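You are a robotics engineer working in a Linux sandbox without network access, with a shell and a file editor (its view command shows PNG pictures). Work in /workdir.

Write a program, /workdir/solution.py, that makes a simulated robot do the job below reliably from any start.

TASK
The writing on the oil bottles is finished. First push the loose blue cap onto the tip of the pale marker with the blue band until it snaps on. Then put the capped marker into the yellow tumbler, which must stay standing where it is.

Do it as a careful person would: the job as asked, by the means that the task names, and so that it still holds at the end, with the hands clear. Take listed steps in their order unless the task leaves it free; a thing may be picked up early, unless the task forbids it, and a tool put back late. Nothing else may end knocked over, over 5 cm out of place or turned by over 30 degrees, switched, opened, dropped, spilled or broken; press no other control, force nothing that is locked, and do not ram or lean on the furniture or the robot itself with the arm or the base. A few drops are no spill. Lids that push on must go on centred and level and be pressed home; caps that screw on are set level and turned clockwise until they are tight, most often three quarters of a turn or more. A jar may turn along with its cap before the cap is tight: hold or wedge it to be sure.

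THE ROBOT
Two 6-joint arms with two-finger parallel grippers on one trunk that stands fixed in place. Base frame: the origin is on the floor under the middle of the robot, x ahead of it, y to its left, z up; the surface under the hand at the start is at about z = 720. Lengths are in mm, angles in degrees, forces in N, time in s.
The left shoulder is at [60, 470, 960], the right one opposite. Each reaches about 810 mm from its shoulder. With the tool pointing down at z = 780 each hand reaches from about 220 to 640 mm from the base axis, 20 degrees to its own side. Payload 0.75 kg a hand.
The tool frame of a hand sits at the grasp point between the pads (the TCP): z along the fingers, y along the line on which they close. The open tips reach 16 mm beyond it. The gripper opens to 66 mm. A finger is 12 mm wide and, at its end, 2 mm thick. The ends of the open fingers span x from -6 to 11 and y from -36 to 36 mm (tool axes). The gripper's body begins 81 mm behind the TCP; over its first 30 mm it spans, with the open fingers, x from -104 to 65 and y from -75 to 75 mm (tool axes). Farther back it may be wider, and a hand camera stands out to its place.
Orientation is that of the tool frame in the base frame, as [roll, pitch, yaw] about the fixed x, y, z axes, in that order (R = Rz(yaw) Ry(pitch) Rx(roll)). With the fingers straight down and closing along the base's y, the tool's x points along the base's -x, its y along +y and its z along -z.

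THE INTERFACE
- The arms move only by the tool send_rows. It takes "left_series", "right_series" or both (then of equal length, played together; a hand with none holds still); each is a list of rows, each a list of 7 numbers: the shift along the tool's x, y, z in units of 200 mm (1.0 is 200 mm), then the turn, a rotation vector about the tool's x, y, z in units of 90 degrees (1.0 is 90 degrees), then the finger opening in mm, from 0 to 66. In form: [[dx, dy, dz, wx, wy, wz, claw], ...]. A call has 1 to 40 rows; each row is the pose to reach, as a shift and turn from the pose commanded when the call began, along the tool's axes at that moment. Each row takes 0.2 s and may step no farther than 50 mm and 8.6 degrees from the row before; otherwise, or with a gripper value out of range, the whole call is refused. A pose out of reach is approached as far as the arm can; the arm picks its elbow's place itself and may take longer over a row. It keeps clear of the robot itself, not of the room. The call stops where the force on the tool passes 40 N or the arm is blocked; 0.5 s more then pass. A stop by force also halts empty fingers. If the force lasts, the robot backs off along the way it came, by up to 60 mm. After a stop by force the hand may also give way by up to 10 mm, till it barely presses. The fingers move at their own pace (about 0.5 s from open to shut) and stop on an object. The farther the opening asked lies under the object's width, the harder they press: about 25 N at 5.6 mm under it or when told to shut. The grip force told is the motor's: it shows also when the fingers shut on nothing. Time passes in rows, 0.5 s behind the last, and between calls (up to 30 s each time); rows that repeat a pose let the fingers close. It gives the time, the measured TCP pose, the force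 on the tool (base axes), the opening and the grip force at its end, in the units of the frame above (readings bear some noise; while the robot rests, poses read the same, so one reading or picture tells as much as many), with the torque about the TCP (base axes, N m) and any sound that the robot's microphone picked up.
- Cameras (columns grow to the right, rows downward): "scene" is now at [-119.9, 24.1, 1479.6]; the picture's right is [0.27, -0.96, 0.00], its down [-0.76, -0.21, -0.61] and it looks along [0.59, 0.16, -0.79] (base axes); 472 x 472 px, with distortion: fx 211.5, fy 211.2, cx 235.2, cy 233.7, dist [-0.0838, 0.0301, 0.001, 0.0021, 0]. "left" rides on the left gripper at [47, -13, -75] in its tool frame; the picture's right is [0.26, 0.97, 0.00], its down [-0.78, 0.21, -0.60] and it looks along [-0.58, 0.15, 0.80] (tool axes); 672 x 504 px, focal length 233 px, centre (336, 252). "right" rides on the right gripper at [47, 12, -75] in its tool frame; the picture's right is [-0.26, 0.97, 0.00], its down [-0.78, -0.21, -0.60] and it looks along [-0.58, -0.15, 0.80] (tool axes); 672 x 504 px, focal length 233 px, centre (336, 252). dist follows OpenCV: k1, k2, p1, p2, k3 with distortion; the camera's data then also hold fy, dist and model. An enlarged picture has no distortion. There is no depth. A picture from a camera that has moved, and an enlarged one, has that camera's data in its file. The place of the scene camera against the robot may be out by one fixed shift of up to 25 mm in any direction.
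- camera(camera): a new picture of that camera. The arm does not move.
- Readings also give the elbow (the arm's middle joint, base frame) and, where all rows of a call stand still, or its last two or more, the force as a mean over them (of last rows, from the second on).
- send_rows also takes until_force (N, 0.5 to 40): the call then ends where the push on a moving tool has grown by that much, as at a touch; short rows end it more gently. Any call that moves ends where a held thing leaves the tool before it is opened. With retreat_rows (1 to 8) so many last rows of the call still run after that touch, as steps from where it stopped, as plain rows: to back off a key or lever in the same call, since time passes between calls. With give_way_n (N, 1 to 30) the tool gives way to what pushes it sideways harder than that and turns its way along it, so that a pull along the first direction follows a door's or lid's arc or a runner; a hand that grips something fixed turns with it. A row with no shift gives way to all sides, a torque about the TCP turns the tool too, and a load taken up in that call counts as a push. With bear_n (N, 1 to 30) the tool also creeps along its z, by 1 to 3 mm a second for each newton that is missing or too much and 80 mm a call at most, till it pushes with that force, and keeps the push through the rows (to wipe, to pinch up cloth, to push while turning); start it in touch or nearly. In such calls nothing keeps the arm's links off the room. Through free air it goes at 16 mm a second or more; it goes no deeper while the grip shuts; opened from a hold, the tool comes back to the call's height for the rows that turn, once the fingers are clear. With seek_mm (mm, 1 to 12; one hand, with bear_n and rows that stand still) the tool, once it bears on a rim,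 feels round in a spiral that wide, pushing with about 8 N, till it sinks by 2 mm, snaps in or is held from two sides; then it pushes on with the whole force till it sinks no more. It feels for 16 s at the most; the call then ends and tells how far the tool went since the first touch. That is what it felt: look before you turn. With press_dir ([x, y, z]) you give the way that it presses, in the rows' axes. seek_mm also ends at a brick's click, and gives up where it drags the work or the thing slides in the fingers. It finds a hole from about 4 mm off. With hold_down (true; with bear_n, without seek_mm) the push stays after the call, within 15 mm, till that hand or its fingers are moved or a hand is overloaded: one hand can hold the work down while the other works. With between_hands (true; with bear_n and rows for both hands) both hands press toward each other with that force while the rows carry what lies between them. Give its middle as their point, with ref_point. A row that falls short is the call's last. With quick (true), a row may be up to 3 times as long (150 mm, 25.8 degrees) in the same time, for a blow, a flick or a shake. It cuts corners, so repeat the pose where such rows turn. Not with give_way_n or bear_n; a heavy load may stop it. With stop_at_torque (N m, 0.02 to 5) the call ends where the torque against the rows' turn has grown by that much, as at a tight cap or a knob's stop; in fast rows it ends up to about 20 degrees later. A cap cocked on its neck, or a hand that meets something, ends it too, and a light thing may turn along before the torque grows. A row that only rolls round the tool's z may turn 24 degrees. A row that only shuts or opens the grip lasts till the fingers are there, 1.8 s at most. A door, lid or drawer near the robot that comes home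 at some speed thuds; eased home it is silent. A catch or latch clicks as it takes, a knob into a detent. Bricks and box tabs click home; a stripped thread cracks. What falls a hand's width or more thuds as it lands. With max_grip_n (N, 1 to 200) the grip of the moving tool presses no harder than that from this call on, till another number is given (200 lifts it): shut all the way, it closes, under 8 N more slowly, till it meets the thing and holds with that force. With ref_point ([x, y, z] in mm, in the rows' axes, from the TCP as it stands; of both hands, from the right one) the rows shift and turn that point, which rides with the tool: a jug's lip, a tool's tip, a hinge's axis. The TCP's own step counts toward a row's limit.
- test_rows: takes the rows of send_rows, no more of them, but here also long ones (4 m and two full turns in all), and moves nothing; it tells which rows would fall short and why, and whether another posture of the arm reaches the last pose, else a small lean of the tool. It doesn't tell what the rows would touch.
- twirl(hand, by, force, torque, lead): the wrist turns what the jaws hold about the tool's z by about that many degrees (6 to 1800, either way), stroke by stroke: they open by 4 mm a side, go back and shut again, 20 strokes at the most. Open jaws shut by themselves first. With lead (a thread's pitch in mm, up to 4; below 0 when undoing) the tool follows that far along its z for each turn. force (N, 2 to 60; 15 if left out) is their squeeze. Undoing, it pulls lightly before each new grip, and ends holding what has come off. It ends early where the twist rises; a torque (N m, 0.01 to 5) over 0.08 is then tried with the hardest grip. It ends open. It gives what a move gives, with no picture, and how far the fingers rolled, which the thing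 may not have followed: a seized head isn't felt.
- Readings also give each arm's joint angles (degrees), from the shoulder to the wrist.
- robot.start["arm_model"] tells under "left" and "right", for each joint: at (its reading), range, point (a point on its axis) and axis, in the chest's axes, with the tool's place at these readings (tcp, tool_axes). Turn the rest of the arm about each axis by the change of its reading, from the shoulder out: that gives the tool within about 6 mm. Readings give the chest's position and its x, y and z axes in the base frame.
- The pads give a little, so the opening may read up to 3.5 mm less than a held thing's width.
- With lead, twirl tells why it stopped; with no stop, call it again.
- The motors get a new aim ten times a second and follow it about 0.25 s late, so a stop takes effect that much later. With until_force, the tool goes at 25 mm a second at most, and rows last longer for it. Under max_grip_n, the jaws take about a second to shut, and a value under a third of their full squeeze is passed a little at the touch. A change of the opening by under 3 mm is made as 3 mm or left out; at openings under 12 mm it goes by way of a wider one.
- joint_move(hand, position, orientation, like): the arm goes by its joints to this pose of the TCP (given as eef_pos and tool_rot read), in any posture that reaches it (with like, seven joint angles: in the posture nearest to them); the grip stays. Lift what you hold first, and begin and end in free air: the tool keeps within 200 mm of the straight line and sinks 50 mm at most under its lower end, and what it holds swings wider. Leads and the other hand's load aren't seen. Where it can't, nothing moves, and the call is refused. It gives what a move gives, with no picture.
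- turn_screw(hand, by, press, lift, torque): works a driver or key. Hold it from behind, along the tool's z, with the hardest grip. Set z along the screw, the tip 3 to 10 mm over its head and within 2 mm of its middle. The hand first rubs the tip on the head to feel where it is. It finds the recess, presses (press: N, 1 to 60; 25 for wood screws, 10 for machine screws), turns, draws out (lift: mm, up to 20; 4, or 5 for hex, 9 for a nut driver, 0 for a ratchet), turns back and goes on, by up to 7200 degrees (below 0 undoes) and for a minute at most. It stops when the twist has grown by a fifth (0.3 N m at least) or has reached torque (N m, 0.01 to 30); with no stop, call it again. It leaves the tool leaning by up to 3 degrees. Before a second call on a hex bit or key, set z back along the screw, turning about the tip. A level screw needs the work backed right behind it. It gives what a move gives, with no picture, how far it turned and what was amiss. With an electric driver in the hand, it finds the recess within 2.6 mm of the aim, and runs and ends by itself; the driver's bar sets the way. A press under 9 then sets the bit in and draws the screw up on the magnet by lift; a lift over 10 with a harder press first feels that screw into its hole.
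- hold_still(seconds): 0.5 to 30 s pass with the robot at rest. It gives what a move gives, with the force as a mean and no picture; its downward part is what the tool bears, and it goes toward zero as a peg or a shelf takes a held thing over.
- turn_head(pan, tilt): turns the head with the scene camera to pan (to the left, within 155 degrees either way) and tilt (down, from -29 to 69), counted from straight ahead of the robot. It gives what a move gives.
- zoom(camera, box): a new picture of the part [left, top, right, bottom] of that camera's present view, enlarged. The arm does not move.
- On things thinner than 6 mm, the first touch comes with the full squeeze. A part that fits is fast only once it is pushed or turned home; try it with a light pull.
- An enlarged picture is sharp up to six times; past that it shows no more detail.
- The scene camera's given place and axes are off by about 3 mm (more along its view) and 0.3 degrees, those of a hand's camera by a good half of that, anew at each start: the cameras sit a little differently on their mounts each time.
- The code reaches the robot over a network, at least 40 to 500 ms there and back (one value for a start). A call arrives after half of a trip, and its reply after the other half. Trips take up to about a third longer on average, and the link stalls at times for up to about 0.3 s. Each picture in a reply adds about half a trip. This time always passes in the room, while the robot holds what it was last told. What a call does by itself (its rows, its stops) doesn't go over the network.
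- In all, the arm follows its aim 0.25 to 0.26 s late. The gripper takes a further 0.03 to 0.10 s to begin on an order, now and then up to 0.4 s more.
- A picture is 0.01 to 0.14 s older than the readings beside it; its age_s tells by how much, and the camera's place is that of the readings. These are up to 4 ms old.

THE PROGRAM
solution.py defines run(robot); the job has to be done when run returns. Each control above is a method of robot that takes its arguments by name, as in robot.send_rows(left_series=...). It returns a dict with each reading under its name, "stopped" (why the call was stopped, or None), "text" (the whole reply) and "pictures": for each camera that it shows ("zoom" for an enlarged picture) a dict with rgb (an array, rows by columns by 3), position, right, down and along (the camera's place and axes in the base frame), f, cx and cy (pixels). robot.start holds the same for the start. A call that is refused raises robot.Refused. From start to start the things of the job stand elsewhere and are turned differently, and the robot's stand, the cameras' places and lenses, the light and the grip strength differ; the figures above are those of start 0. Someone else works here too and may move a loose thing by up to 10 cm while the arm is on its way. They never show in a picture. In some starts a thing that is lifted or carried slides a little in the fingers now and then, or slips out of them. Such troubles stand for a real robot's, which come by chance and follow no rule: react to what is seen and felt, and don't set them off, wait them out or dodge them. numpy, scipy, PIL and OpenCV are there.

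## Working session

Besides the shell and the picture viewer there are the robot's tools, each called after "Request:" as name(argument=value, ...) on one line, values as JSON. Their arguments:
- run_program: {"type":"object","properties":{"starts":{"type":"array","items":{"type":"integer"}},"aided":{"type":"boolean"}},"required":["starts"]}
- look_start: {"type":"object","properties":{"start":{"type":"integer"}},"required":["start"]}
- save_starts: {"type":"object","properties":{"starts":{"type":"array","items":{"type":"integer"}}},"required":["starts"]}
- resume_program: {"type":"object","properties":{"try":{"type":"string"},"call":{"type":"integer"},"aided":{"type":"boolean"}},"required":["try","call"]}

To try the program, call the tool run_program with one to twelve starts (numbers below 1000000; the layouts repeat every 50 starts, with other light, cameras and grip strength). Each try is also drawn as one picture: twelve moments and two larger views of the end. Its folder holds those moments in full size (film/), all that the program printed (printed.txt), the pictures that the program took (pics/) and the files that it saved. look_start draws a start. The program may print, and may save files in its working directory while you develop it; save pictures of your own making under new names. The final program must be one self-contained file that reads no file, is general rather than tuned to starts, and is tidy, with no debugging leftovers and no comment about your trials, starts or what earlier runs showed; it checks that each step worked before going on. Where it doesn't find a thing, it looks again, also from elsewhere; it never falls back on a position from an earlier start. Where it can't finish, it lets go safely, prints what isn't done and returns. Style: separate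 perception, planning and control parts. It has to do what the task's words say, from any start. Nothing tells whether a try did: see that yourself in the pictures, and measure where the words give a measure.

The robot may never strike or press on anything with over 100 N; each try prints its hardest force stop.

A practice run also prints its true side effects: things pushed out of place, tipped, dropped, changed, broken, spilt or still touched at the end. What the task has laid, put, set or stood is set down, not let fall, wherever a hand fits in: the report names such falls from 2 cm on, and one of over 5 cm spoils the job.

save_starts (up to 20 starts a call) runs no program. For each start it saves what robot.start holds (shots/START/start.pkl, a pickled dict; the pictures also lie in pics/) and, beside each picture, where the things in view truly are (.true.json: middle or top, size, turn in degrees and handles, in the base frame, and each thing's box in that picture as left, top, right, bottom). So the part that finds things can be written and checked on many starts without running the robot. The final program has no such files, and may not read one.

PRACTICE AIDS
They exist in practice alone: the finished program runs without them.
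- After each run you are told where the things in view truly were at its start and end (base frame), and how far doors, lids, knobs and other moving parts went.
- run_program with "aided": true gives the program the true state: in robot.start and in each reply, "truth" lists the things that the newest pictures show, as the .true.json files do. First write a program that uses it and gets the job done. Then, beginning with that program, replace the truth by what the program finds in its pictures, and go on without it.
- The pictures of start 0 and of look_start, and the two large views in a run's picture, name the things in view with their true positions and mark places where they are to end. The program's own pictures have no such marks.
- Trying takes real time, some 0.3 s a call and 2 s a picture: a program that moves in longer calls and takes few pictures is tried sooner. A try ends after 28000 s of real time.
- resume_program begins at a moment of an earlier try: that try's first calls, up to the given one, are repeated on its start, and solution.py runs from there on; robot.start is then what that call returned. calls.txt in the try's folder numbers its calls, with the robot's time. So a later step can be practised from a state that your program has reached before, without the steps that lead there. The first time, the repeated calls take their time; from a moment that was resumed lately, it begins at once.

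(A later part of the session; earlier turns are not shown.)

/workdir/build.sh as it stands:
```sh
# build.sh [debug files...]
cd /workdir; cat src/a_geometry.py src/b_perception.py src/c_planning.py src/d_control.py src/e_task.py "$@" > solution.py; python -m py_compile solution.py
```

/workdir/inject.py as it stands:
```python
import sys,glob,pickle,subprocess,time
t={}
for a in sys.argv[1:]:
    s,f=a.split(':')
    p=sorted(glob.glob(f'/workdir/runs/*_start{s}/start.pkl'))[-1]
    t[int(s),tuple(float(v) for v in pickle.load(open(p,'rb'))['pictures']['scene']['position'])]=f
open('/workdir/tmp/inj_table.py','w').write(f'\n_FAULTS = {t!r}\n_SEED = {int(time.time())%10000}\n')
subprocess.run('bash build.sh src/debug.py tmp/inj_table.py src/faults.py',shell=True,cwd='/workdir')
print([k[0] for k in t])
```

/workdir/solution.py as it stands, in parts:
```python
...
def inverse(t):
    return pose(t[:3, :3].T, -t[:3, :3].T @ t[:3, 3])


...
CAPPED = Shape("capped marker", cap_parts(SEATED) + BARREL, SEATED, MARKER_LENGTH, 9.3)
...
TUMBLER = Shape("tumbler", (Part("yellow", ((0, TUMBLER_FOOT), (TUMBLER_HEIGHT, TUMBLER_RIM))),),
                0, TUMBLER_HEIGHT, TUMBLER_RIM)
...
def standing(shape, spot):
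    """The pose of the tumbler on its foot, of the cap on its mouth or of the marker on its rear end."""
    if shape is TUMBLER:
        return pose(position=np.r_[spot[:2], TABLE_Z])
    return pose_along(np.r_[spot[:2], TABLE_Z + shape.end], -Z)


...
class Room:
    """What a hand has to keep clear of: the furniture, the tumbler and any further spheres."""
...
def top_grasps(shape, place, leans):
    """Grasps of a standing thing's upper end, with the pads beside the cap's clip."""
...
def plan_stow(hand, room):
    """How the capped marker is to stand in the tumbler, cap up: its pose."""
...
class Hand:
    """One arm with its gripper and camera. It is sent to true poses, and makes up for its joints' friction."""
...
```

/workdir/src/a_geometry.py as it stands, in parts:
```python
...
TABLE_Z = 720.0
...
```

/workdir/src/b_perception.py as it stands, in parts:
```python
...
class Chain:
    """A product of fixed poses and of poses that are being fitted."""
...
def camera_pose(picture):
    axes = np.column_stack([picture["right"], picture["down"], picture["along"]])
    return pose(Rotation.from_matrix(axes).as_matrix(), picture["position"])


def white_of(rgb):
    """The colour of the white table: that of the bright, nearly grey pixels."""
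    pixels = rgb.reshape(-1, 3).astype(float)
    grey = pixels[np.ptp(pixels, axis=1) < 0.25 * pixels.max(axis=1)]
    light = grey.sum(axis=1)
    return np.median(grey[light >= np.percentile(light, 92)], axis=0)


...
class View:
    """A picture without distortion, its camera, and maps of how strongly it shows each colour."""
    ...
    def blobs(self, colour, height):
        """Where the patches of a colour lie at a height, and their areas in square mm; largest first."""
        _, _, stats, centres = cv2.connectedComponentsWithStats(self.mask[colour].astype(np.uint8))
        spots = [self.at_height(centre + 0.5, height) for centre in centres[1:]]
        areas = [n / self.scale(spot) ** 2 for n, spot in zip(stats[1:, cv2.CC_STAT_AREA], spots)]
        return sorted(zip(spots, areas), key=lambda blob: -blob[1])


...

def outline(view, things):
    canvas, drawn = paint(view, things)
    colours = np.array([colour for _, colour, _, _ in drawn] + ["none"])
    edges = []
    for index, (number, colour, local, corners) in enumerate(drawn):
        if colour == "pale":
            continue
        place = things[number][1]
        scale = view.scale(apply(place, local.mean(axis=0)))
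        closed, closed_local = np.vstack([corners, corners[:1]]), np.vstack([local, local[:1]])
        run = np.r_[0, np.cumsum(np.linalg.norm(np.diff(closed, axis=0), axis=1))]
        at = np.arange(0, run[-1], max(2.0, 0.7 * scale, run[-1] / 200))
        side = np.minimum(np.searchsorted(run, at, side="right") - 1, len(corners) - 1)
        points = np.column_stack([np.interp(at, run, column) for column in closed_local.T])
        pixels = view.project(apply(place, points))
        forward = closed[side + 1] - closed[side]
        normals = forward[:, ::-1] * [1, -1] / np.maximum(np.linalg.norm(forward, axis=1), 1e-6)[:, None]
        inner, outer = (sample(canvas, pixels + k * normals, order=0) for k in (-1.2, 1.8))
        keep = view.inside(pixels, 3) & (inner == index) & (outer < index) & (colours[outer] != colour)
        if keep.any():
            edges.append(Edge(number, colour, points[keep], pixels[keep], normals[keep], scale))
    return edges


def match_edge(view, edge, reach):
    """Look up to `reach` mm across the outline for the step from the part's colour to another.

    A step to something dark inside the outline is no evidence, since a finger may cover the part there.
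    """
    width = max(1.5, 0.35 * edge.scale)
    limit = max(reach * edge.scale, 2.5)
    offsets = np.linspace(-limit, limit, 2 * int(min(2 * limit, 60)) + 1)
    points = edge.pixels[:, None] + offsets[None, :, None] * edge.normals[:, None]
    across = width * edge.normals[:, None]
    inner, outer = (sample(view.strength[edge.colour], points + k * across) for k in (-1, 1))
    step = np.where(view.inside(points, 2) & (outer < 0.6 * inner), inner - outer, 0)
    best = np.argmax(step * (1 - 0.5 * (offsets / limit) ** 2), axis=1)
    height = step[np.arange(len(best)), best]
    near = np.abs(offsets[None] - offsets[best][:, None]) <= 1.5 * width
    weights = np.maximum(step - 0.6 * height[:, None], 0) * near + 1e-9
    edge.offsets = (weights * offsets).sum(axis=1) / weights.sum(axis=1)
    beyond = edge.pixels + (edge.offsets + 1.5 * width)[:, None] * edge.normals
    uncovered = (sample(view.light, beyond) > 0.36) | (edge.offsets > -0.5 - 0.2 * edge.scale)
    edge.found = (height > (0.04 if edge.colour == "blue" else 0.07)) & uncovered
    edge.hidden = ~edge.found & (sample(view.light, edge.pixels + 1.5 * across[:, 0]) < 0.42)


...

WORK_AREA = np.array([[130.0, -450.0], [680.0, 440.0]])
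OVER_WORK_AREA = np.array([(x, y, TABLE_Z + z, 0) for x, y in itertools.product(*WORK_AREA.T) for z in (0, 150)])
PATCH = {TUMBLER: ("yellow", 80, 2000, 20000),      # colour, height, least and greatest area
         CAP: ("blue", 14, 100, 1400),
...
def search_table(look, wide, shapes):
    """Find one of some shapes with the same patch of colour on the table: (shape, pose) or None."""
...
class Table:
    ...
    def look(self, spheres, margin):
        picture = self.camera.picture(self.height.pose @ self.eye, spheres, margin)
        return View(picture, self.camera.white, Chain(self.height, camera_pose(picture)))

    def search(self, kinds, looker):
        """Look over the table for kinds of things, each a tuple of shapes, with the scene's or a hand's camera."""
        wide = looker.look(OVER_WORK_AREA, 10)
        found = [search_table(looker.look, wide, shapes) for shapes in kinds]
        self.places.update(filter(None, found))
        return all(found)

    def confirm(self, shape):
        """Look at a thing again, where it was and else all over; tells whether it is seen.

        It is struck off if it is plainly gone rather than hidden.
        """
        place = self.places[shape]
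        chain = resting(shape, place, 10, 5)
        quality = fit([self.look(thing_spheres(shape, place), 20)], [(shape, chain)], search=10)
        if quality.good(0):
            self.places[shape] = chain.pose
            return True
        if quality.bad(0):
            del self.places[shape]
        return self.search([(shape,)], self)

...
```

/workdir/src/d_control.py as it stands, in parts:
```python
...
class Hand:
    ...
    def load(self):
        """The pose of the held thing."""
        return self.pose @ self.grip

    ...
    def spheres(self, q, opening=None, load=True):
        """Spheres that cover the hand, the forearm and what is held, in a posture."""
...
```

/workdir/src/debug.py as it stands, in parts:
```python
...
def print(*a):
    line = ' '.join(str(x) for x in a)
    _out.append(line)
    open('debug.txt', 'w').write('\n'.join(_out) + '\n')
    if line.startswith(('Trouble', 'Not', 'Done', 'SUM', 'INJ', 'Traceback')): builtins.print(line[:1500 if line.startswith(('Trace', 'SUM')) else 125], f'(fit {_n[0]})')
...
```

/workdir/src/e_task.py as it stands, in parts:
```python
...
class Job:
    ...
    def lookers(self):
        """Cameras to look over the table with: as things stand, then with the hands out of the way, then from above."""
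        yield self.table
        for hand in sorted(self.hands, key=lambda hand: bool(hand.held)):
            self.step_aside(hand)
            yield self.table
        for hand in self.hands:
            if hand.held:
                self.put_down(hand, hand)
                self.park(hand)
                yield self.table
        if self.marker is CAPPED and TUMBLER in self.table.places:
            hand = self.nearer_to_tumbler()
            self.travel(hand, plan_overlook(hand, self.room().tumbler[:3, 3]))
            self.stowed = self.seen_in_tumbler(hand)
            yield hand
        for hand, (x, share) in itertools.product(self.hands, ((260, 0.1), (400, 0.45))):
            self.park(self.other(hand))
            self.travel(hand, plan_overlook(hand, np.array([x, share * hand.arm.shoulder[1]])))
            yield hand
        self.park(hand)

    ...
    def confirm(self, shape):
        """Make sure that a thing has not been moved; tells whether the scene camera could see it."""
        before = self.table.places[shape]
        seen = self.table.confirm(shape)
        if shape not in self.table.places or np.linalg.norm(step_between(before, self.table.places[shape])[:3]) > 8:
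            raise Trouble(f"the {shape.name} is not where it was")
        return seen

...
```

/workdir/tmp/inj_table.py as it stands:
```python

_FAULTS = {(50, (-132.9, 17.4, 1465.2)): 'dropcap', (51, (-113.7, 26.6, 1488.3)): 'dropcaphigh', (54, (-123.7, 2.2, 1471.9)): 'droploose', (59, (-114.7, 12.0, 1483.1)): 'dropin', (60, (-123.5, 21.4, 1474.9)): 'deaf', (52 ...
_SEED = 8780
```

```bash
cd /workdir && python show.py 3 620 020_57:pics/128_zoom.png 020_62:pics/203_zoom.png 020_55:pics/127_zoom.png; python - <<'E'
import json,pickle,sys,numpy as np
from PIL import Image
exec(open('/workdir/src/a_geometry.py').read()+open('/workdir/src/b_perception.py').read())
np.set_printoptions(precision=1,suppress=True)
for s,n in ((57,128),(62,203),(55,127)):
    st=pickle.load(open(f'runs/020_start{s}/start.pkl','rb'))
    p=json.load(open(f'runs/020_start{s}/pics/{n:03d}_zoom.json'));p['rgb']=np.array(Image.open(f'runs/020_start{s}/pics/{n:03d}_zoom.png').convert('RGB'))
    v=View(p,white_of(st['pictures']['scene']['rgb']),Chain(camera_pose(p)))
    print(s,[(sp,round(a)) for sp,a in v.blobs('blue',732) if 130<sp[0]<680 and -450<sp[1]<440])
    print('  ',[(sp,round(a)) for sp,a in v.blobs('blue',842) if 130<sp[0]<680 and -450<sp[1]<440])
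E
```

```text
Traceback (most recent call last):
  File "/workdir/show.py", line 14, in <module>
    rows=[np.hstack(ims[k:k+cols]) for k in range(0,len(ims),cols)];W=max(r.shape[1] for r in rows)
                                                                      ~~~^^^^^^^^^^^^^^^^^^^^^^^^^^
ValueError: max() iterable argument is empty
Traceback (most recent call last):
  File "<stdin>", line 7, in <module>
FileNotFoundError: [Errno 2] No such file or directory: 'runs/020_start57/pics/128_zoom.json'
```

View /workdir/tmp/a.png

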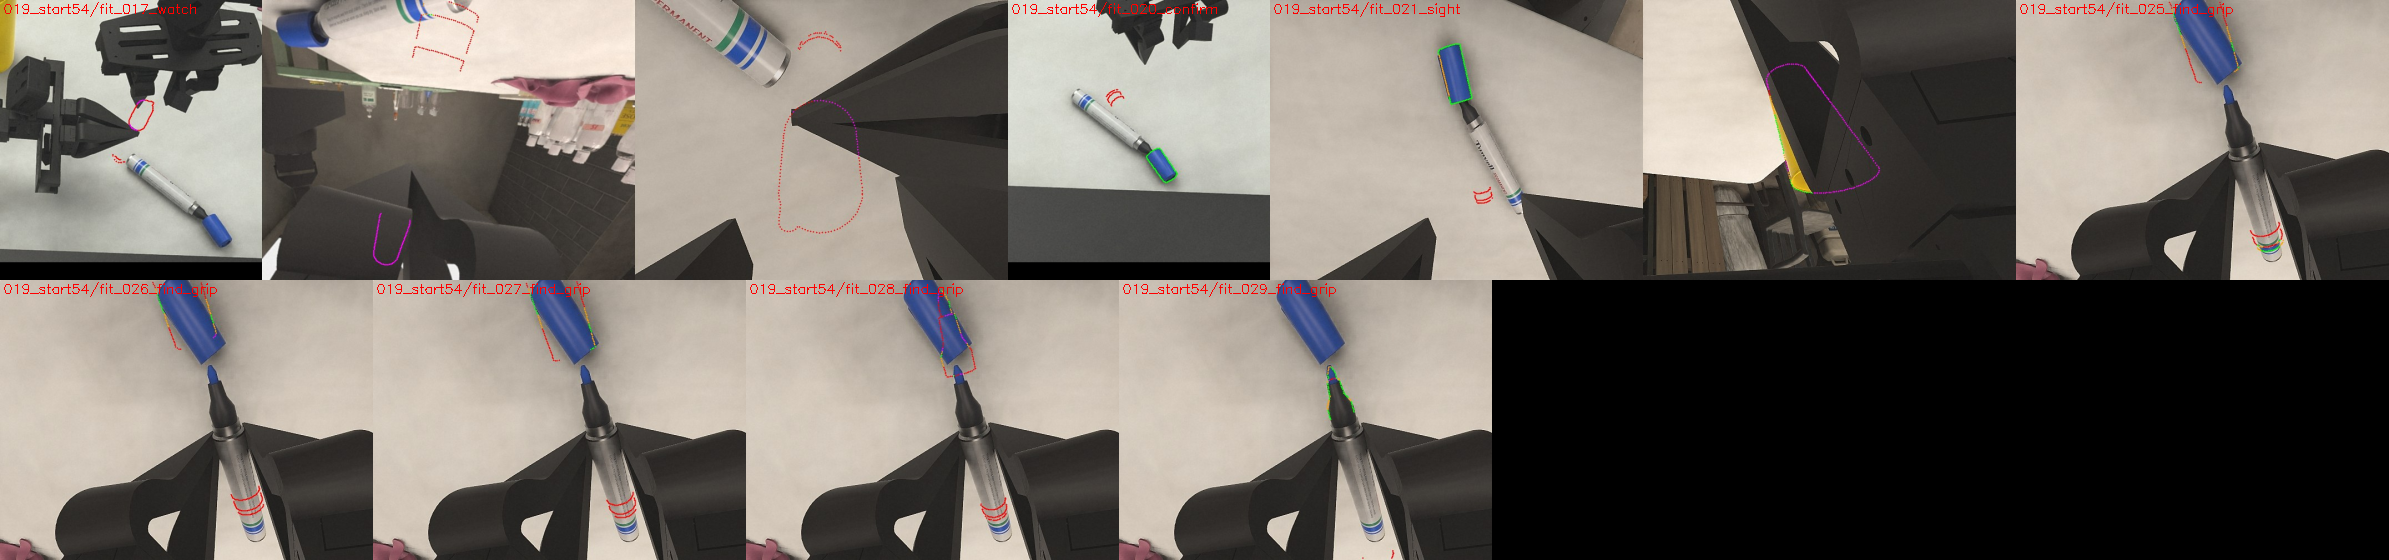

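```bash
cd /workdir && ls runs/020_start57/pics | grep png | tr '\n' ' '; echo; ls runs/020_start62/pics | grep png | tr '\n' ' '
```

```text
000_left.png 000_right.png 000_scene.png 003_zoom.png 004_zoom.png 005_zoom.png 006_zoom.png 007_zoom.png 008_zoom.png 009_zoom.png 010_zoom.png 013_zoom.png 016_zoom.png 020_zoom.png 021_zoom.png 022_zoom.png 023_zoom.png 024_zoom.png 026_zoom.png 028_zoom.png 029_zoom.png 030_zoom.png 033_zoom.png 040_zoom.png 043_zoom.png 045_zoom.png 050_zoom.png 051_zoom.png 052_zoom.png 055_zoom.png 056_zoom.png 057_zoom.png 061_zoom.png 062_zoom.png 063_zoom.png 065_zoom.png 075_zoom.png 078_zoom.png 079_zoom.png 080_zoom.png 085_zoom.png 086_zoom.png 087_zoom.png 088_zoom.png 091_zoom.png 092_zoom.png 093_zoom.png 104_zoom.png 105_zoom.png 106_zoom.png 129_zoom.png 130_zoom.png 131_zoom.png 141_zoom.png 143_zoom.png 148_zoom.png 149_zoom.png 151_zoom.png 152_zoom.png 155_zoom.png 156_zoom.png 157_zoom.png 159_zoom.png 160_zoom.png 163_zoom.png 164_zoom.png 167_zoom.png 168_zoom.png 170_zoom.png 171_zoom.png 172_zoom.png 174_zoom.png 175_zoom.png 179_zoom.png 180_zoom.png 182_zoom.png 183_zoom.png 185_zoom.png 186_zoom.png 187_zoom.png 190_zoom.png 191_zoom.png 194_zoom.png 195_zoom.png 197_zoom.png 198_zoom.png 200_zoom.png 201_zoom.png 202_zoom.png 205_zoom.png 206_zoom.png 209_zoom.png 210_zoom.png 213_zoom.png 214_zoom.png 216_zoom.png 217_zoom.png 218_zoom.png 222_zoom.png 223_zoom.png 224_zoom.png 225_zoom.png 227_zoom.png 236_zoom.png 237_zoom.png 239_zoom.png 240_zoom.png 241_zoom.png 244_zoom.png 245_zoom.png 250_zoom.png 252_zoom.png 
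000_left.png 000_right.png 000_scene.png 003_zoom.png 004_zoom.png 005_zoom.png 006_zoom.png 007_zoom.png 008_zoom.png 009_zoom.png 010_zoom.png 014_zoom.png 030_zoom.png 031_zoom.png 032_zoom.png 033_zoom.png 038_zoom.png 039_zoom.png 040_zoom.png 041_zoom.png 043_zoom.png 053_zoom.png 058_zoom.png 059_zoom.png 060_zoom.png 062_zoom.png 063_zoom.png 064_zoom.png 075_zoom.png 076_zoom.png 077_zoom.png 080_zoom.png 086_zoom.png 089_zoom.png 090_zoom.png 091_zoom.png 100_zoom.png 101_zoom.png 102_zoom.png 103_zoom.png 104_zoom.png 106_zoom.png 115_zoom.png 119_zoom.png 127_zoom.png 130_zoom.png 131_zoom.png 133_zoom.png 143_zoom.png 144_zoom.png 145_zoom.png 146_zoom.png 147_zoom.png 150_zoom.png 151_zoom.png 152_zoom.png 153_zoom.png 154_zoom.png 157_zoom.png 158_zoom.png 159_zoom.png 161_zoom.png 169_zoom.png 172_zoom.png 173_zoom.png 174_zoom.png 178_zoom.png 179_zoom.png 180_zoom.png 181_zoom.png 187_zoom.png 188_zoom.png 189_zoom.png 196_zoom.png 197_zoom.png 198_zoom.png 212_zoom.png 213_zoom.png 214_zoom.png 222_zoom.png 233_zoom.png 234_zoom.png 236_zoom.png 237_zoom.png 239_zoom.png 240_zoom.png 242_zoom.png 245_zoom.png 248_zoom.png 250_zoom.png 254_zoom.png 255_zoom.png 256_zoom.png 257_zoom.png 260_zoom.png 261_zoom.png 263_zoom.png 264_zoom.png 266_zoom.png 267_zoom.png 270_zoom.png 271_zoom.png 273_zoom.png 274_zoom.png 277_zoom.png 278_zoom.png 280_zoom.png 282_zoom.png 285_zoom.png 287_zoom.png 292_zoom.png 293_zoom.png 294_zoom.png 295_zoom.png 297_zoom.png 298_zoom.png 300_zoom.png 301_zoom.png 303_zoom.png 304_zoom.png 307_zoom.png 308_zoom.png 311_zoom.png 312_zoom.png 314_zoom.png 315_zoom.png 317_zoom.png 319_zoom.png 322_zoom.png 324_zoom.png 329_zoom.png 330_zoom.png 331_zoom.png 332_zoom.png 334_zoom.png 335_zoom.png 337_zoom.png 338_zoom.png 341_zoom.png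 342_zoom.png 343_zoom.png 344_zoom.png 346_zoom.png 352_zoom.png 354_zoom.png 355_zoom.png 356_zoom.png 365_zoom.png 366_zoom.png 367_zoom.png 369_zoom.png 374_zoom.png 375_zoom.png 377_zoom.png 378_zoom.png 379_zoom.png 383_zoom.png 384_zoom.png 388_zoom.png 390_zoom.png 
```

```bash
cd /workdir && cat > wide.py <<'E'
import json,pickle,sys,glob,numpy as np
from PIL import Image
exec(open('/workdir/src/a_geometry.py').read()+open('/workdir/src/b_perception.py').read())
np.set_printoptions(precision=1,suppress=True)
def load(run,f):
    p=json.load(open(f));p['rgb']=np.array(Image.open(f[:-4]+'png').convert('RGB'));return p
if __name__=='__main__':
  for run in sys.argv[1:]:
    a,b=run.split('_');run=f'runs/{a}_start{b}'
    st=pickle.load(open(f'{run}/start.pkl','rb'))
    for f in sorted(glob.glob(f'{run}/pics/*zoom.json')):
        p=load(run,f)
        if p['position'][2]>1400 and p['f']<420:
            v=View(p,white_of(st['pictures']['scene']['rgb']),Chain(camera_pose(p)))
            print(f[5:-10],[(sp[:2].round().tolist(),round(a)) for sp,a in v.blobs('blue',732) if 130<sp[0]<680 and -450<sp[1]<440])
E
python wide.py 020_57 020_62 020_55
```

```text
020_start57/pics/003 [([407.0, -113.0], 616), ([412.0, 119.0], 111)]
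020_start57/pics/010 [([407.0, -113.0], 607), ([413.0, 118.0], 114)]
020_start57/pics/022 [([406.0, -113.0], 599), ([413.0, 118.0], 114)]
020_start57/pics/024 [([406.0, -113.0], 599), ([413.0, 118.0], 114)]
020_start57/pics/052 [([431.0, -126.0], 365)]
020_start57/pics/055 [([421.0, -126.0], 232), ([413.0, 118.0], 114), ([450.0, -126.0], 108)]
020_start57/pics/149 [([453.0, -26.0], 816)]
020_start57/pics/151 [([452.0, -26.0], 798)]
020_start57/pics/152 [([452.0, -26.0], 798)]
020_start57/pics/164 [([452.0, -26.0], 806)]
020_start57/pics/167 [([451.0, -26.0], 806)]
020_start57/pics/168 [([452.0, -26.0], 798)]
020_start57/pics/180 [([451.0, -26.0], 789)]
020_start57/pics/182 [([452.0, -26.0], 798)]
020_start57/pics/183 [([451.0, -26.0], 806)]
020_start57/pics/195 [([451.0, -26.0], 763)]
020_start57/pics/197 [([452.0, -26.0], 798)]
020_start57/pics/198 [([451.0, -26.0], 806)]
020_start57/pics/210 [([452.0, -26.0], 798)]
020_start57/pics/213 [([452.0, -26.0], 798)]
020_start57/pics/214 [([451.0, -26.0], 806)]
020_start57/pics/224 []
020_start62/pics/003 [([359.0, -114.0], 598), ([364.0, 114.0], 112)]
020_start62/pics/010 [([359.0, -114.0], 594), ([364.0, 114.0], 82)]
020_start62/pics/031 [([333.0, -123.0], 709), ([364.0, 114.0], 82)]
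020_start62/pics/059 [([373.0, -133.0], 880), ([364.0, 114.0], 82)]
020_start62/pics/145 [([545.0, -239.0], 264), ([336.0, 164.0], 101), ([580.0, -247.0], 85)]
020_start62/pics/152 [([545.0, -238.0], 283), ([336.0, 164.0], 101)]
020_start62/pics/234 []
020_start62/pics/236 [([440.0, -130.0], 907)]
020_start62/pics/237 [([440.0, -130.0], 907)]
020_start62/pics/255 [([440.0, -130.0], 899)]
020_start62/pics/256 [([440.0, -130.0], 907)]
020_start62/pics/257 [([440.0, -130.0], 907)]
020_start62/pics/271 [([440.0, -130.0], 899)]
020_start62/pics/273 [([440.0, -130.0], 907)]
020_start62/pics/274 [([440.0, -130.0], 899)]
020_start62/pics/293 [([440.0, -130.0], 899)]
020_start62/pics/294 [([440.0, -130.0], 907)]
020_start62/pics/295 [([440.0, -130.0], 899)]
020_start62/pics/308 [([440.0, -130.0], 899)]
020_start62/pics/311 [([440.0, -130.0], 899)]
020_start62/pics/312 [([440.0, -130.0], 899)]
020_start62/pics/330 [([440.0, -130.0], 899)]
020_start62/pics/331 [([440.0, -130.0], 899)]
020_start62/pics/332 [([440.0, -130.0], 891)]
020_start55/pics/003 [([349.0, -138.0], 701), ([352.0, 94.0], 79), ([363.0, 94.0], 32), ([352.0, -13.0], 23)]
020_start55/pics/010 [([349.0, -138.0], 695), ([356.0, 94.0], 180), ([353.0, -14.0], 16)]
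020_start55/pics/015 [([350.0, -138.0], 696), ([356.0, 94.0], 180), ([353.0, -14.0], 16)]
020_start55/pics/021 [([350.0, -138.0], 703), ([356.0, 94.0], 180), ([353.0, -14.0], 16)]
020_start55/pics/046 [([472.0, -212.0], 317), ([356.0, 94.0], 180), ([353.0, -14.0], 16)]
020_start55/pics/053 [([472.0, -212.0], 326), ([356.0, 94.0], 188), ([353.0, -14.0], 16)]
020_start55/pics/143 [([373.0, -106.0], 785), ([299.0, -87.0], 7)]
020_start55/pics/147 [([373.0, -106.0], 777), ([299.0, -87.0], 7)]
020_start55/pics/150 [([374.0, -107.0], 868), ([299.0, -87.0], 7)]
020_start55/pics/151 [([374.0, -107.0], 876), ([299.0, -87.0], 7)]
020_start55/pics/185 [([559.0, 407.0], 497), ([437.0, 333.0], 137), ([620.0, 433.0], 129)]
```

```bash
cd /workdir && python - <<'E'
import re
p='src/b_perception.py';s=open(p).read()
old='''WORK_AREA = np.array([[130.0, -450.0], [680.0, 440.0]])
OVER_WORK_AREA = np.array([(x, y, TABLE_Z + z, 0) for x, y in itertools.product(*WORK_AREA.T) for z in (0, 150)])
'''
new='''def corners(xs, ys, height):
    """The corners of a box on the table, as spheres."""
    return np.array([(x, y, TABLE_Z + z, 0) for x in xs for y in ys for z in (0, height)])


WORK_AREA = np.array([[130.0, -450.0], [680.0, 440.0]])
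OVER_WORK_AREA = corners(*WORK_AREA.T, 150)
SECTIONS = [corners((x, x + 275), (y, y + 300), 30) for x in (130, 405) for y in (-150, -450, 150)]
'''
assert old in s; s=s.replace(old,new)
old=s[s.index('    def search(self, kinds, looker):'):s.index('    def confirm(self, shape):')]
new='''    def search(self, kinds, looker):
        """Look over the table for kinds of things, each a tuple of shapes, with the scene's or a hand's camera.

        The scene camera is far off, so it goes on section by section for what it misses in the whole.
        """
        for area in [OVER_WORK_AREA] + SECTIONS * (looker is self):
            wide = looker.look(area, 10)
            found = [search_table(looker.look, wide, shapes) for shapes in kinds]
            self.places.update(filter(None, found))
            kinds = [shapes for shapes, result in zip(kinds, found) if not result]
            if not kinds:
                return True
        return False

'''
s=s.replace(old,new)
# the local name in outline() must not hide the new function
a=s.index('def outline(');b=s.index('def match_edge(')
s=s[:a]+s[a:b].replace('corners','hull')+s[b:]
open(p,'w').write(s)
p='src/e_task.py';s=open(p).read()
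old='((260, 0.1), (400, 0.45))';assert old in s
s=s.replace(old,'((260, 0.1), (400, 0.45), (260, 0.7))')
old="self.table.places[shape])[:3]) > 8:";assert old in s
s=s.replace(old,"self.table.places[shape])[:3]) > 18:")
open(p,'w').write(s)
E
grep -n "corners" src/*.py; python inject.py 55:movecapped0+movetumbler 57:movecapped1+movemarker1 62:movecapped2 50:dropcap+mouthup 51:dropcap+mouthup 53:standbare 65:droploose 60:rightstow 64:topple 59:dropmarker 66:dropcap+mouthup 67:dropcapped
```

```text
src/b_perception.py:147:    corners of its outline in the thing's frame and in the picture.
src/b_perception.py:469:        """The corners of squares round some spheres, with `margin` mm to spare, in the whole picture."""
src/b_perception.py:491:def corners(xs, ys, height):
src/b_perception.py:492:    """The corners of a box on the table, as spheres."""
src/b_perception.py:497:OVER_WORK_AREA = corners(*WORK_AREA.T, 150)
src/b_perception.py:498:SECTIONS = [corners((x, x + 275), (y, y + 300), 30) for x in (130, 405) for y in (-150, -450, 150)]
[55, 57, 62, 50, 51, 53, 65, 60, 64, 59, 66, 67]
```

Request:
run_program(starts=[55,57,62,50,51,53,65,60,64,59,66,67])

```text
start 55: the program ran to its end; ended at 182 s after 153 calls; force stops 0; side effects: none; picture: runs/021_start55/film.png
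truly, at the start (base frame, mm): blue marker middle [352.0, 59.0, 729.0], turned -2.0 degrees; yellow tumbler middle [389.0, 240.0, 791.0], turned 121.0 degrees; blue marker cap middle [340.0, -121.0, 738.0], turned -90.0 degrees
truly, at the end (base frame, mm): blue marker middle [400.0, 243.0, 789.0], turned 115.0 degrees; yellow tumbler middle [389.0, 240.0, 791.0], turned 121.0 degrees; blue marker cap middle [414.0, 250.0, 844.0], turned -158.0 degrees; maroon rag middle [617.0, -370.0, 731.0], its own corners [[577.0, -232.0, 721.0], [501.0, -457.0, 727.0], [676.0, -468.0, 724.0], [711.0, -320.0, 725.0]], 63% lying open
truly, parts that move: near sanitiser bottle press disc turns from 0 (shut) to 22 (open) degrees: 14 at the start, 14 to 14 on the way, 14 at the end; first oil bottle press disc turns from 0 (shut) to 22 (open) degrees: 0 at the start, 0 to 0 on the way, 0 at the end
INJ 55 ['movecapped0', 'movetumbler'] (fit 0)
INJ move capped 0 [-31.7   7.2   0. ] (fit 19)
Trouble: the capped marker is not where it was (fit 21)
INJ move tumbler [20.1 81.6  0. ] (fit 28)
Trouble: the tumbler is not seen where it should be (fit 30)
Done: the capped marker stands in the tumbler. (fit 37)
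SUM force ['21'] [' snap'] worst [(0.0, (21, 'confirm')), (0.0, (32, 'confirm'))] ['blue 421.'] (fit 37)

start 57: the program ran to its end; ended at 191 s after 146 calls; force stops 0; side effects: none; picture: runs/021_start57/film.png
truly, at the start (base frame, mm): blue marker middle [402.0, 59.0, 729.0], turned -2.0 degrees; yellow tumbler middle [458.0, 191.0, 791.0], turned 92.0 degrees; blue marker cap middle [390.0, -121.0, 738.0], turned -90.0 degrees
truly, at the end (base frame, mm): blue marker middle [468.0, 192.0, 789.0], turned 107.0 degrees; yellow tumbler middle [458.0, 191.0, 791.0], turned 91.0 degrees; blue marker cap middle [485.0, 192.0, 843.0], turned 12.0 degrees
truly, parts that move: near sanitiser bottle press disc turns from 0 (shut) to 22 (open) degrees: 14 at the start, 14 to 14 on the way, 14 at the end
INJ 57 ['movecapped1', 'movemarker1'] (fit 0)
INJ move marker 1 [-21.4  68.9   0. ] (fit 6)
Trouble: the left hand doesn't see the marker (fit 8)
INJ move capped 1 [-26.6  -9.    0. ] (fit 23)
Trouble: the left hand doesn't see the capped marker (fit 25)
Done: the capped marker stands in the tumbler. (fit 36)
SUM force ['27'] [' snap'] worst [(0.0, (25, 'sight')), (0.04, (8, 'sight'))] ['blue 433.'] (fit 36)

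start 62: the program ran to its end; ended at 182 s after 139 calls; force stops 0; side effects: none; picture: runs/021_start62/film.png
truly, at the start (base frame, mm): blue marker middle [352.0, 59.0, 729.0], turned -2.0 degrees; yellow tumbler middle [366.0, 201.0, 791.0], turned -65.0 degrees; blue marker cap middle [340.0, -121.0, 738.0], turned -90.0 degrees
truly, at the end (base frame, mm): blue marker middle [377.0, 203.0, 789.0], turned 108.0 degrees; yellow tumbler middle [366.0, 201.0, 791.0], turned -65.0 degrees; blue marker cap middle [393.0, 203.0, 844.0], turned 14.0 degrees; maroon rag middle [617.0, -371.0, 731.0], its own corners [[577.0, -232.0, 721.0], [501.0, -457.0, 727.0], [676.0, -468.0, 724.0], [711.0, -320.0, 725.0]], 63% lying open
truly, parts that move: near sanitiser bottle press disc turns from 0 (shut) to 22 (open) degrees: 14 at the start, 14 to 14 on the way, 14 at the end
INJ 62 ['movecapped2'] (fit 0)
INJ move capped 2 [-20.   25.7   0. ] (fit 19)
Trouble: the left hand doesn't hold the capped marker (fit 20)
Done: the capped marker stands in the tumbler. (fit 31)
SUM force ['15'] [' snap'] worst [(0.72, (30, 'watch')), (0.78, (20, 'confirm'))] ['blue 443.'] (fit 31)

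start 50: the program ran to its end; ended at 456 s after 291 calls; force stops 0; side effects: none; picture: runs/021_start50/film.png
truly, at the start (base frame, mm): blue marker middle [352.0, 59.0, 729.0], turned -2.0 degrees; yellow tumbler middle [386.0, 231.0, 791.0], turned 48.0 degrees; blue marker cap middle [340.0, -121.0, 738.0], turned -90.0 degrees
truly, at the end (base frame, mm): blue marker middle [395.0, 224.0, 788.0], turned 86.0 degrees; yellow tumbler middle [386.0, 231.0, 791.0], turned 48.0 degrees; blue marker cap middle [408.0, 215.0, 843.0], turned 170.0 degrees; maroon rag middle [617.0, -371.0, 731.0], its own corners [[577.0, -232.0, 721.0], [501.0, -457.0, 727.0], [676.0, -468.0, 724.0], [711.0, -320.0, 725.0]], 63% lying open
truly, parts that move: near sanitiser bottle press disc turns from 0 (shut) to 22 (open) degrees: 14 at the start, 14 to 14 on the way, 14 at the end; first oil bottle press disc turns from 0 (shut) to 22 (open) degrees: 0 at the start, 0 to 0 on the way, 0 at the end
INJ 50 ['dropcap', 'mouthup'] (fit 0)
INJ dropcap at [ 348.  -121.3  803.3] [-0.  -0.8 -0.6] (fit 6)
Trouble: the right hand doesn't hold the cap (fit 13)
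INJ flipped the belief (fit 17)
Trouble: the cap rests the other way round (fit 34)
Done: the capped marker stands in the tumbler. (fit 81)
SUM force ['15'] [' snap'] worst [(0.58, (15, 'find_grip')), (0.65, (16, 'find_grip'))] ['blue 465.'] (fit 81)

start 51: the program ran to its end; ended at 212 s after 146 calls; force stops 0; side effects: none; picture: runs/021_start51/film.png
truly, at the start (base frame, mm): blue marker middle [402.0, 109.0, 729.0], turned -2.0 degrees; yellow tumbler middle [451.0, 284.0, 791.0], turned 156.0 degrees; blue marker cap middle [390.0, -71.0, 738.0], turned -90.0 degrees
truly, at the end (base frame, mm): blue marker middle [459.0, 278.0, 789.0], turned 82.0 degrees; yellow tumbler middle [451.0, 284.0, 791.0], turned 156.0 degrees; blue marker cap middle [473.0, 269.0, 843.0], turned -12.0 degrees
truly, parts that move: near sanitiser bottle press disc turns from 0 (shut) to 22 (open) degrees: 14 at the start, 14 to 14 on the way, 14 at the end
INJ 51 ['dropcap', 'mouthup'] (fit 0)
Trouble: the right hand can't go straight to its goal (fit 6)
Done: the capped marker stands in the tumbler. (fit 37)
SUM force ['21'] [' snap'] worst [(0.73, (36, 'watch')), (0.81, (23, 'watch'))] ['blue 467.'] (fit 37)

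start 53: the program ran to its end; ended at 203 s after 148 calls; force stops 0; side effects: none; picture: runs/021_start53/film.png
truly, at the start (base frame, mm): blue marker middle [352.0, 109.0, 729.0], turned -2.0 degrees; yellow tumbler middle [362.0, 287.0, 791.0], turned 1.0 degrees; blue marker cap middle [340.0, -71.0, 738.0], turned -90.0 degrees
truly, at the end (base frame, mm): blue marker middle [371.0, 289.0, 789.0], turned 127.0 degrees; yellow tumbler middle [362.0, 287.0, 791.0], turned 1.0 degrees; blue marker cap middle [388.0, 290.0, 843.0], turned -1.0 degrees; maroon rag middle [617.0, -320.0, 731.0], its own corners [[577.0, -182.0, 721.0], [501.0, -407.0, 727.0], [676.0, -418.0, 724.0], [711.0, -270.0, 725.0]], 63% lying open
truly, parts that move: near sanitiser bottle press disc turns from 0 (shut) to 22 (open) degrees: 14 at the start, 14 to 14 on the way, 14 at the end
INJ 53 ['standbare'] (fit 0)
INJ standbare (fit 13)
Trouble: injected (fit 13)
Done: the capped marker stands in the tumbler. (fit 38)
SUM force ['18'] [' snap'] worst [(0.76, (37, 'watch')), (0.81, (20, 'find_grip'))] ['blue 453.'] (fit 38)

start 65: the program ran to its end; ended at 373 s after 239 calls; force stops 0; side effects: none; picture: runs/021_start65/film.png
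truly, at the start (base frame, mm): blue marker middle [352.0, 59.0, 729.0], turned -2.0 degrees; yellow tumbler middle [365.0, 243.0, 791.0], turned -152.0 degrees; blue marker cap middle [340.0, -121.0, 738.0], turned -90.0 degrees
truly, at the end (base frame, mm): blue marker middle [378.0, 245.0, 789.0], turned 94.0 degrees; yellow tumbler middle [365.0, 243.0, 791.0], turned -152.0 degrees; blue marker cap middle [393.0, 246.0, 844.0], turned 171.0 degrees; maroon rag middle [617.0, -371.0, 731.0], its own corners [[577.0, -232.0, 721.0], [501.0, -457.0, 727.0], [676.0, -468.0, 724.0], [711.0, -320.0, 725.0]], 63% lying open
truly, parts that move: near sanitiser bottle press disc turns from 0 (shut) to 22 (open) degrees: 14 at the start, 14 to 14 on the way, 14 at the end; first oil bottle press disc turns from 0 (shut) to 22 (open) degrees: 0 at the start, 0 to 0 on the way, 0 at the end
INJ 65 ['droploose'] (fit 0)
INJ droploose at [302.3 -81.4 799.2] [ 0.1  0.1 -1. ] (fit 16)
Trouble: the loosely capped marker is not seen where it should be (fit 17)
Done: the capped marker stands in the tumbler. (fit 74)
SUM force ['21'] [' thud', ' snap'] worst [(0.0, (17, 'watch')), (0.57, (46, 'find_grip'))] ['blue 409.'] (fit 74)

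start 60: the program ran to its end; ended at 416 s after 280 calls; force stops 0; side effects: none; picture: runs/021_start60/film.png
truly, at the start (base frame, mm): blue marker middle [402.0, 59.0, 729.0], turned -2.0 degrees; yellow tumbler middle [432.0, 225.0, 791.0], turned -98.0 degrees; blue marker cap middle [390.0, -121.0, 738.0], turned -90.0 degrees
truly, at the end (base frame, mm): blue marker middle [387.0, -122.0, 785.0], turned 72.0 degrees; yellow tumbler middle [432.0, 225.0, 791.0], turned -98.0 degrees; blue marker cap middle [388.0, -122.0, 842.0], turned -20.0 degrees
truly, parts that move: near sanitiser bottle press disc turns from 0 (shut) to 22 (open) degrees: 14 at the start, 14 to 14 on the way, 14 at the end
INJ 60 ['rightstow'] (fit 0)
Trouble: the hand can't stand the marker in the tumbler (fit 25)
Trouble: the hand can't stand the marker in the tumbler (fit 34)
Trouble: the hand can't stand the marker in the tumbler (fit 43)
Trouble: the hand can't stand the marker in the tumbler (fit 52)
Trouble: the hand can't stand the marker in the tumbler (fit 61)
Trouble: the hand can't stand the marker in the tumbler (fit 70)
Trouble: the hand can't stand the marker in the tumbler (fit 79)
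Trouble: the hand can't stand the marker in the tumbler (fit 88)
Not done: the marker is not in the tumbler. (fit 90)
SUM force ['24'] [' snap'] worst [(0.73, (77, 'sight')), (0.84, (5, 'sight'))] [] (fit 90)

start 64: the program ran to its end; ended at 436 s after 415 calls; force stops 0; side effects: marker/cap is still touched; picture: runs/021_start64/film.png
truly, at the start (base frame, mm): blue marker middle [352.0, 59.0, 729.0], turned -2.0 degrees; yellow tumbler middle [473.0, 236.0, 791.0], turned 69.0 degrees; blue marker cap middle [340.0, -121.0, 738.0], turned -90.0 degrees
truly, at the end (base frame, mm): blue marker middle [180.0, 25.0, 100.0], turned 35.0 degrees; yellow tumbler middle [473.0, 236.0, 791.0], turned 69.0 degrees; maroon rag middle [617.0, -370.0, 731.0], its own corners [[577.0, -232.0, 721.0], [501.0, -457.0, 727.0], [676.0, -468.0, 724.0], [711.0, -320.0, 725.0]], 63% lying open
truly, parts that move: near sanitiser bottle press disc turns from 0 (shut) to 22 (open) degrees: 14 at the start, 14 to 14 on the way, 14 at the end
INJ 64 ['topple'] (fit 0)
INJ topple at [302.3 -45.2 813.7] [ 0.1  0.1 -1. ] (fit 17)
Trouble: the left hand doesn't hold the capped marker (fit 17)
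Trouble: the capped marker is not to be seen (fit 18)
Trouble: the capped marker is not to be seen (fit 19)
Trouble: the capped marker is not to be seen (fit 20)
Trouble: the capped marker is not to be seen (fit 21)
Trouble: the capped marker is not to be seen (fit 22)
Trouble: the capped marker is not to be seen (fit 23)
Trouble: the capped marker is not to be seen (fit 24)
Trouble: the capped marker is not to be seen (fit 25)
Not done: the marker is not in the tumbler. (fit 25)
SUM force ['24'] [' snap', ' thud', ' thud'] worst [(0.81, (18, 'confirm')), (0.86, (15, 'watch'))] ['blue 0.0', 'blue 0.0', 'blue 0.0', 'blue 0.0', 'blue 0.0', 'blue 0.0', 'blue 0.0', 'blue 0.0'] (fit 25)

start 59: the program ran to its end; ended at 251 s after 141 calls; force stops 0; side effects: none; picture: runs/021_start59/film.png
truly, at the start (base frame, mm): blue marker middle [352.0, 59.0, 729.0], turned -2.0 degrees; yellow tumbler middle [286.0, 202.0, 791.0], turned 69.0 degrees; blue marker cap middle [340.0, -121.0, 738.0], turned -90.0 degrees
truly, at the end (base frame, mm): blue marker middle [296.0, 201.0, 789.0], turned 51.0 degrees; yellow tumbler middle [286.0, 202.0, 791.0], turned 69.0 degrees; blue marker cap middle [313.0, 200.0, 843.0], turned 17.0 degrees; maroon rag middle [617.0, -370.0, 731.0], its own corners [[577.0, -232.0, 721.0], [501.0, -457.0, 727.0], [676.0, -468.0, 724.0], [711.0, -320.0, 725.0]], 63% lying open
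truly, parts that move: near sanitiser bottle press disc turns from 0 (shut) to 22 (open) degrees: 14 at the start, 14 to 14 on the way, 14 at the end; first oil bottle press disc turns from 0 (shut) to 22 (open) degrees: 0 at the start, 0 to 0 on the way, 0 at the end
INJ 59 ['dropmarker'] (fit 0)
INJ dropmarker at [342.1  60.6 797.1] [ 0.  1. -0.] (fit 11)
Trouble: the left hand doesn't hold the marker (fit 11)
Done: the capped marker stands in the tumbler. (fit 36)
SUM force ['21'] [' snap'] worst [(0.68, (35, 'watch')), (0.78, (23, 'watch'))] ['blue 455.'] (fit 36)

start 66: the program ran to its end; ended at 273 s after 191 calls; force stops 0; side effects: none; picture: runs/021_start66/film.png
truly, at the start (base frame, mm): blue marker middle [402.0, 59.0, 729.0], turned -2.0 degrees; yellow tumbler middle [489.0, 99.0, 791.0], turned 23.0 degrees; blue marker cap middle [390.0, -121.0, 738.0], turned -90.0 degrees
truly, at the end (base frame, mm): blue marker middle [489.0, 98.0, 789.0], turned 64.0 degrees; yellow tumbler middle [489.0, 99.0, 791.0], turned 23.0 degrees; blue marker cap middle [489.0, 98.0, 846.0], turned -34.0 degrees
truly, parts that move: near sanitiser bottle press disc turns from 0 (shut) to 22 (open) degrees: 14 at the start, 14 to 14 on the way, 14 at the end
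INJ 66 ['dropcap', 'mouthup'] (fit 0)
INJ dropcap at [ 395.9 -143.2  813.9] [ 0.  -0.7 -0.7] (fit 6)
Trouble: the right hand doesn't hold the cap (fit 6)
Done: the capped marker stands in the tumbler. (fit 54)
SUM force ['21'] [' snap'] worst [(0.37, (22, 'find_grip')), (0.43, (21, 'find_grip'))] ['blue 361.'] (fit 54)

start 67: the program ran to its end; ended at 268 s after 172 calls; force stops 0; side effects: none; picture: runs/021_start67/film.png
truly, at the start (base frame, mm): blue marker middle [302.0, 109.0, 729.0], turned -2.0 degrees; yellow tumbler middle [306.0, 307.0, 791.0], turned -72.0 degrees; blue marker cap middle [290.0, -71.0, 738.0], turned -90.0 degrees
truly, at the end (base frame, mm): blue marker middle [318.0, 301.0, 789.0], turned -112.0 degrees; yellow tumbler middle [306.0, 307.0, 791.0], turned -72.0 degrees; blue marker cap middle [331.0, 295.0, 844.0], turned 136.0 degrees; maroon rag middle [567.0, -321.0, 731.0], its own corners [[527.0, -182.0, 721.0], [451.0, -407.0, 727.0], [626.0, -418.0, 724.0], [661.0, -270.0, 725.0]], 63% lying open; second oil bottle press disc middle [709.0, -441.0, 882.0], turned to 0.0 degrees (shut 0.0, open 22.0); white cap middle [709.0, -441.0, 868.0], turned -107.0 degrees; first oil bottle press disc middle [728.0, -369.0, 882.0], turned to 0.0 degrees (shut 0.0, open 22.0); white cap middle [728.0, -369.0, 868.0], turned -94.0 degrees; near sanitiser bottle press disc middle [711.0, -228.0, 882.0], turned to 14.0 degrees (shut 0.0, open 22.0)
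truly, parts that move: near sanitiser bottle press disc turns from 0 (shut) to 22 (open) degrees: 14 at the start, 14 to 14 on the way, 14 at the end; first oil bottle press disc turns from 0 (shut) to 22 (open) degrees: 0 at the start, 0 to 0 on the way, 0 at the end; second oil bottle press disc turns from 0 (shut) to 22 (open) degrees: 0 at the start, 0 to 0 on the way, 0 at the end
INJ 67 ['dropcapped'] (fit 0)
INJ dropcapped at [342.7 -91.2 839.2] [-0.   0.2 -1. ] (fit 24)
Trouble: the left hand doesn't hold the capped marker (fit 25)
Done: the capped marker stands in the tumbler. (fit 50)
SUM force ['12'] [' snap', ' thud'] worst [(0.71, (49, 'watch')), (0.72, (32, 'find_grip'))] ['blue 401.'] (fit 50)
```

```bash
cd /workdir && bash build.sh && cat > tmp/reach.py <<'E'
import sys,pickle,numpy as np
sys.path.insert(0,'/workdir')
from solution import *
from multiprocessing import Pool
class R:
    start=pickle.load(open('/workdir/runs/021_start55/start.pkl','rb'))
hands={s:Hand(R,s) for s in('left','right')}
def f(a):
    x,y=a
    out=''
    room=Room(standing(TUMBLER,np.array([x,y])))
    near=min(hands,key=lambda s:np.linalg.norm(hands[s].arm.shoulder[:2]-[x,y]))
    h=hands[near]
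    place=standing(CAPPED,np.array([330,-60.]))
    for lean in (20,30,10,-25):
        g=next(iter(top_grasps(CAPPED,place,{lean:0})))
        h.held,h.grip,h.width=CAPPED,inverse(g.tool),18
        try: plan_stow(h,room); out+=near[0]
        except NoWay: out+='.'
    return out
xs=range(240,660,40);ys=range(420,-161,-60)
with Pool(8) as p:
    print('    ',*[f'{y:4d}' for y in ys])
    for x in xs: print(f'{x:4d}',*p.map(f,[(x,y) for y in ys]))
E
time python tmp/reach.py
```

```text
      420  360  300  240  180  120   60    0  -60 -120
 240 llll llll llll llll llll llll llll llll rrrr rrrr
 280 llll llll llll llll llll llll llll llll rrrr rrrr
 320 llll llll llll llll llll llll llll llll rrrr rrrr
 360 llll llll llll llll llll llll llll llll rrrr rrrr
 400 llll llll llll llll llll llll llll llll rrrr rrrr
 440 llll llll llll llll llll llll llll llll rrrr rrrr
 480 llll llll llll llll llll llll llll llll rrrr rrrr
 520 llll llll llll llll llll llll llll ll.l rrrr rrrr
 560 llll llll llll llll llll llll llll .l.. rrrr rrrr
 600 llll llll llll llll llll llll .l.l .... .r.r rrrr
 640 llll llll llll llll llll .l.l .... .... .... .r.r
real	0m43.446s
user	1m23.830s
sys	0m0.213s
```

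```bash
cd /workdir && python - <<'E'
import glob,json,numpy as np
for s in range(20):
    f=glob.glob(f'shots/{s}/**/000_scene.true.json',recursive=True) or glob.glob(f'shots/{s}/**/*scene*.true.json',recursive=True)
    if not f: print(s,'none');continue
    t=json.load(open(f[0]))
    t=t if isinstance(t,list) else t.get('things',t)
    for e in t:
        if 'tumbler' in e['name']:
            m=e['middle'];print(s,m,round(np.hypot(m[0]-60,m[1]+470)))
E
```

```text
Traceback (most recent call last):
  File "<stdin>", line 9, in <module>
KeyError: 'middle'
```

```bash
cd /workdir && python - <<'E'
import glob,json,numpy as np
for s in range(20):
    f=glob.glob(f'shots/{s}/**/*scene*.true.json',recursive=True)
    if not f: print(s,'none');continue
    t=json.load(open(f[0]))
    t=t if isinstance(t,list) else t.get('things',t)
    for e in t:
        if 'tumbler' in e['name']:
            m=[v for k,v in e.items() if 'middle' in k or 'top' in k or 'pos' in k][0];print(s,m,round(np.hypot(m[0]-60,m[1]+470)))
E
```

```text
0 [720.0, 861.0] 1486
1 [720.0, 861.0] 1486
2 [720.0, 861.0] 1486
3 [720.0, 861.0] 1486
4 [720.0, 861.0] 1486
5 [720.0, 861.0] 1486
6 [720.0, 861.0] 1486
7 [720.0, 861.0] 1486
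8 [720.0, 861.0] 1486
9 [720.0, 861.0] 1486
10 [720.0, 861.0] 1486
11 [720.0, 861.0] 1486
12 [720.0, 861.0] 1486
13 [720.0, 861.0] 1486
14 [720.0, 861.0] 1486
15 [720.0, 861.0] 1486
16 [720.0, 861.0] 1486
17 [720.0, 861.0] 1486
18 [720.0, 861.0] 1486
19 [720.0, 861.0] 1486
```

```bash
cd /workdir && python - <<'E'
import glob,json,numpy as np
for s in range(20):
    f=glob.glob(f'shots/{s}/**/*scene*.true.json',recursive=True)
    t=json.load(open(f[0]))
    t=t if isinstance(t,list) else t.get('things',t)
    for e in t:
        if 'tumbler' in e['name']:
            if s==0: print(e)
            m=[v for k,v in e.items() if isinstance(v,list) and len(v) in(2,3)][0];print(s,m,round(np.hypot(m[0]-60,m[1]+470)))
E
```

```text
{'name': 'yellow tumbler', 'centre': [386.0, 231.0, 791.0], 'size': [92.0, 92.0, 141.0], 'yaw': 48.0, 'tilt': 0, 'foot_top_z': [720.0, 861.0], 'box': [209, 210, 232, 246]}
0 [386.0, 231.0, 791.0] 773
1 [451.0, 284.0, 791.0] 849
2 [322.0, 296.0, 791.0] 810
3 [362.0, 287.0, 791.0] 815
4 [519.0, 144.0, 791.0] 767
5 [389.0, 240.0, 791.0] 783
6 [499.0, 30.0, 791.0] 665
7 [458.0, 191.0, 791.0] 772
8 [389.0, 177.0, 791.0] 726
9 [286.0, 202.0, 791.0] 709
10 [432.0, 225.0, 791.0] 788
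11 [487.0, 42.0, 791.0] 667
12 [366.0, 201.0, 791.0] 737
13 [457.0, 116.0, 791.0] 708
14 [473.0, 236.0, 791.0] 818
15 [365.0, 243.0, 791.0] 775
16 [489.0, 99.0, 791.0] 713
17 [306.0, 307.0, 791.0] 815
18 [502.0, 200.0, 791.0] 803
19 [451.0, 202.0, 791.0] 777
```

```bash
cd /workdir && python inject.py 56:rightstow 61:rightstow
```

```text
[56, 61]
```

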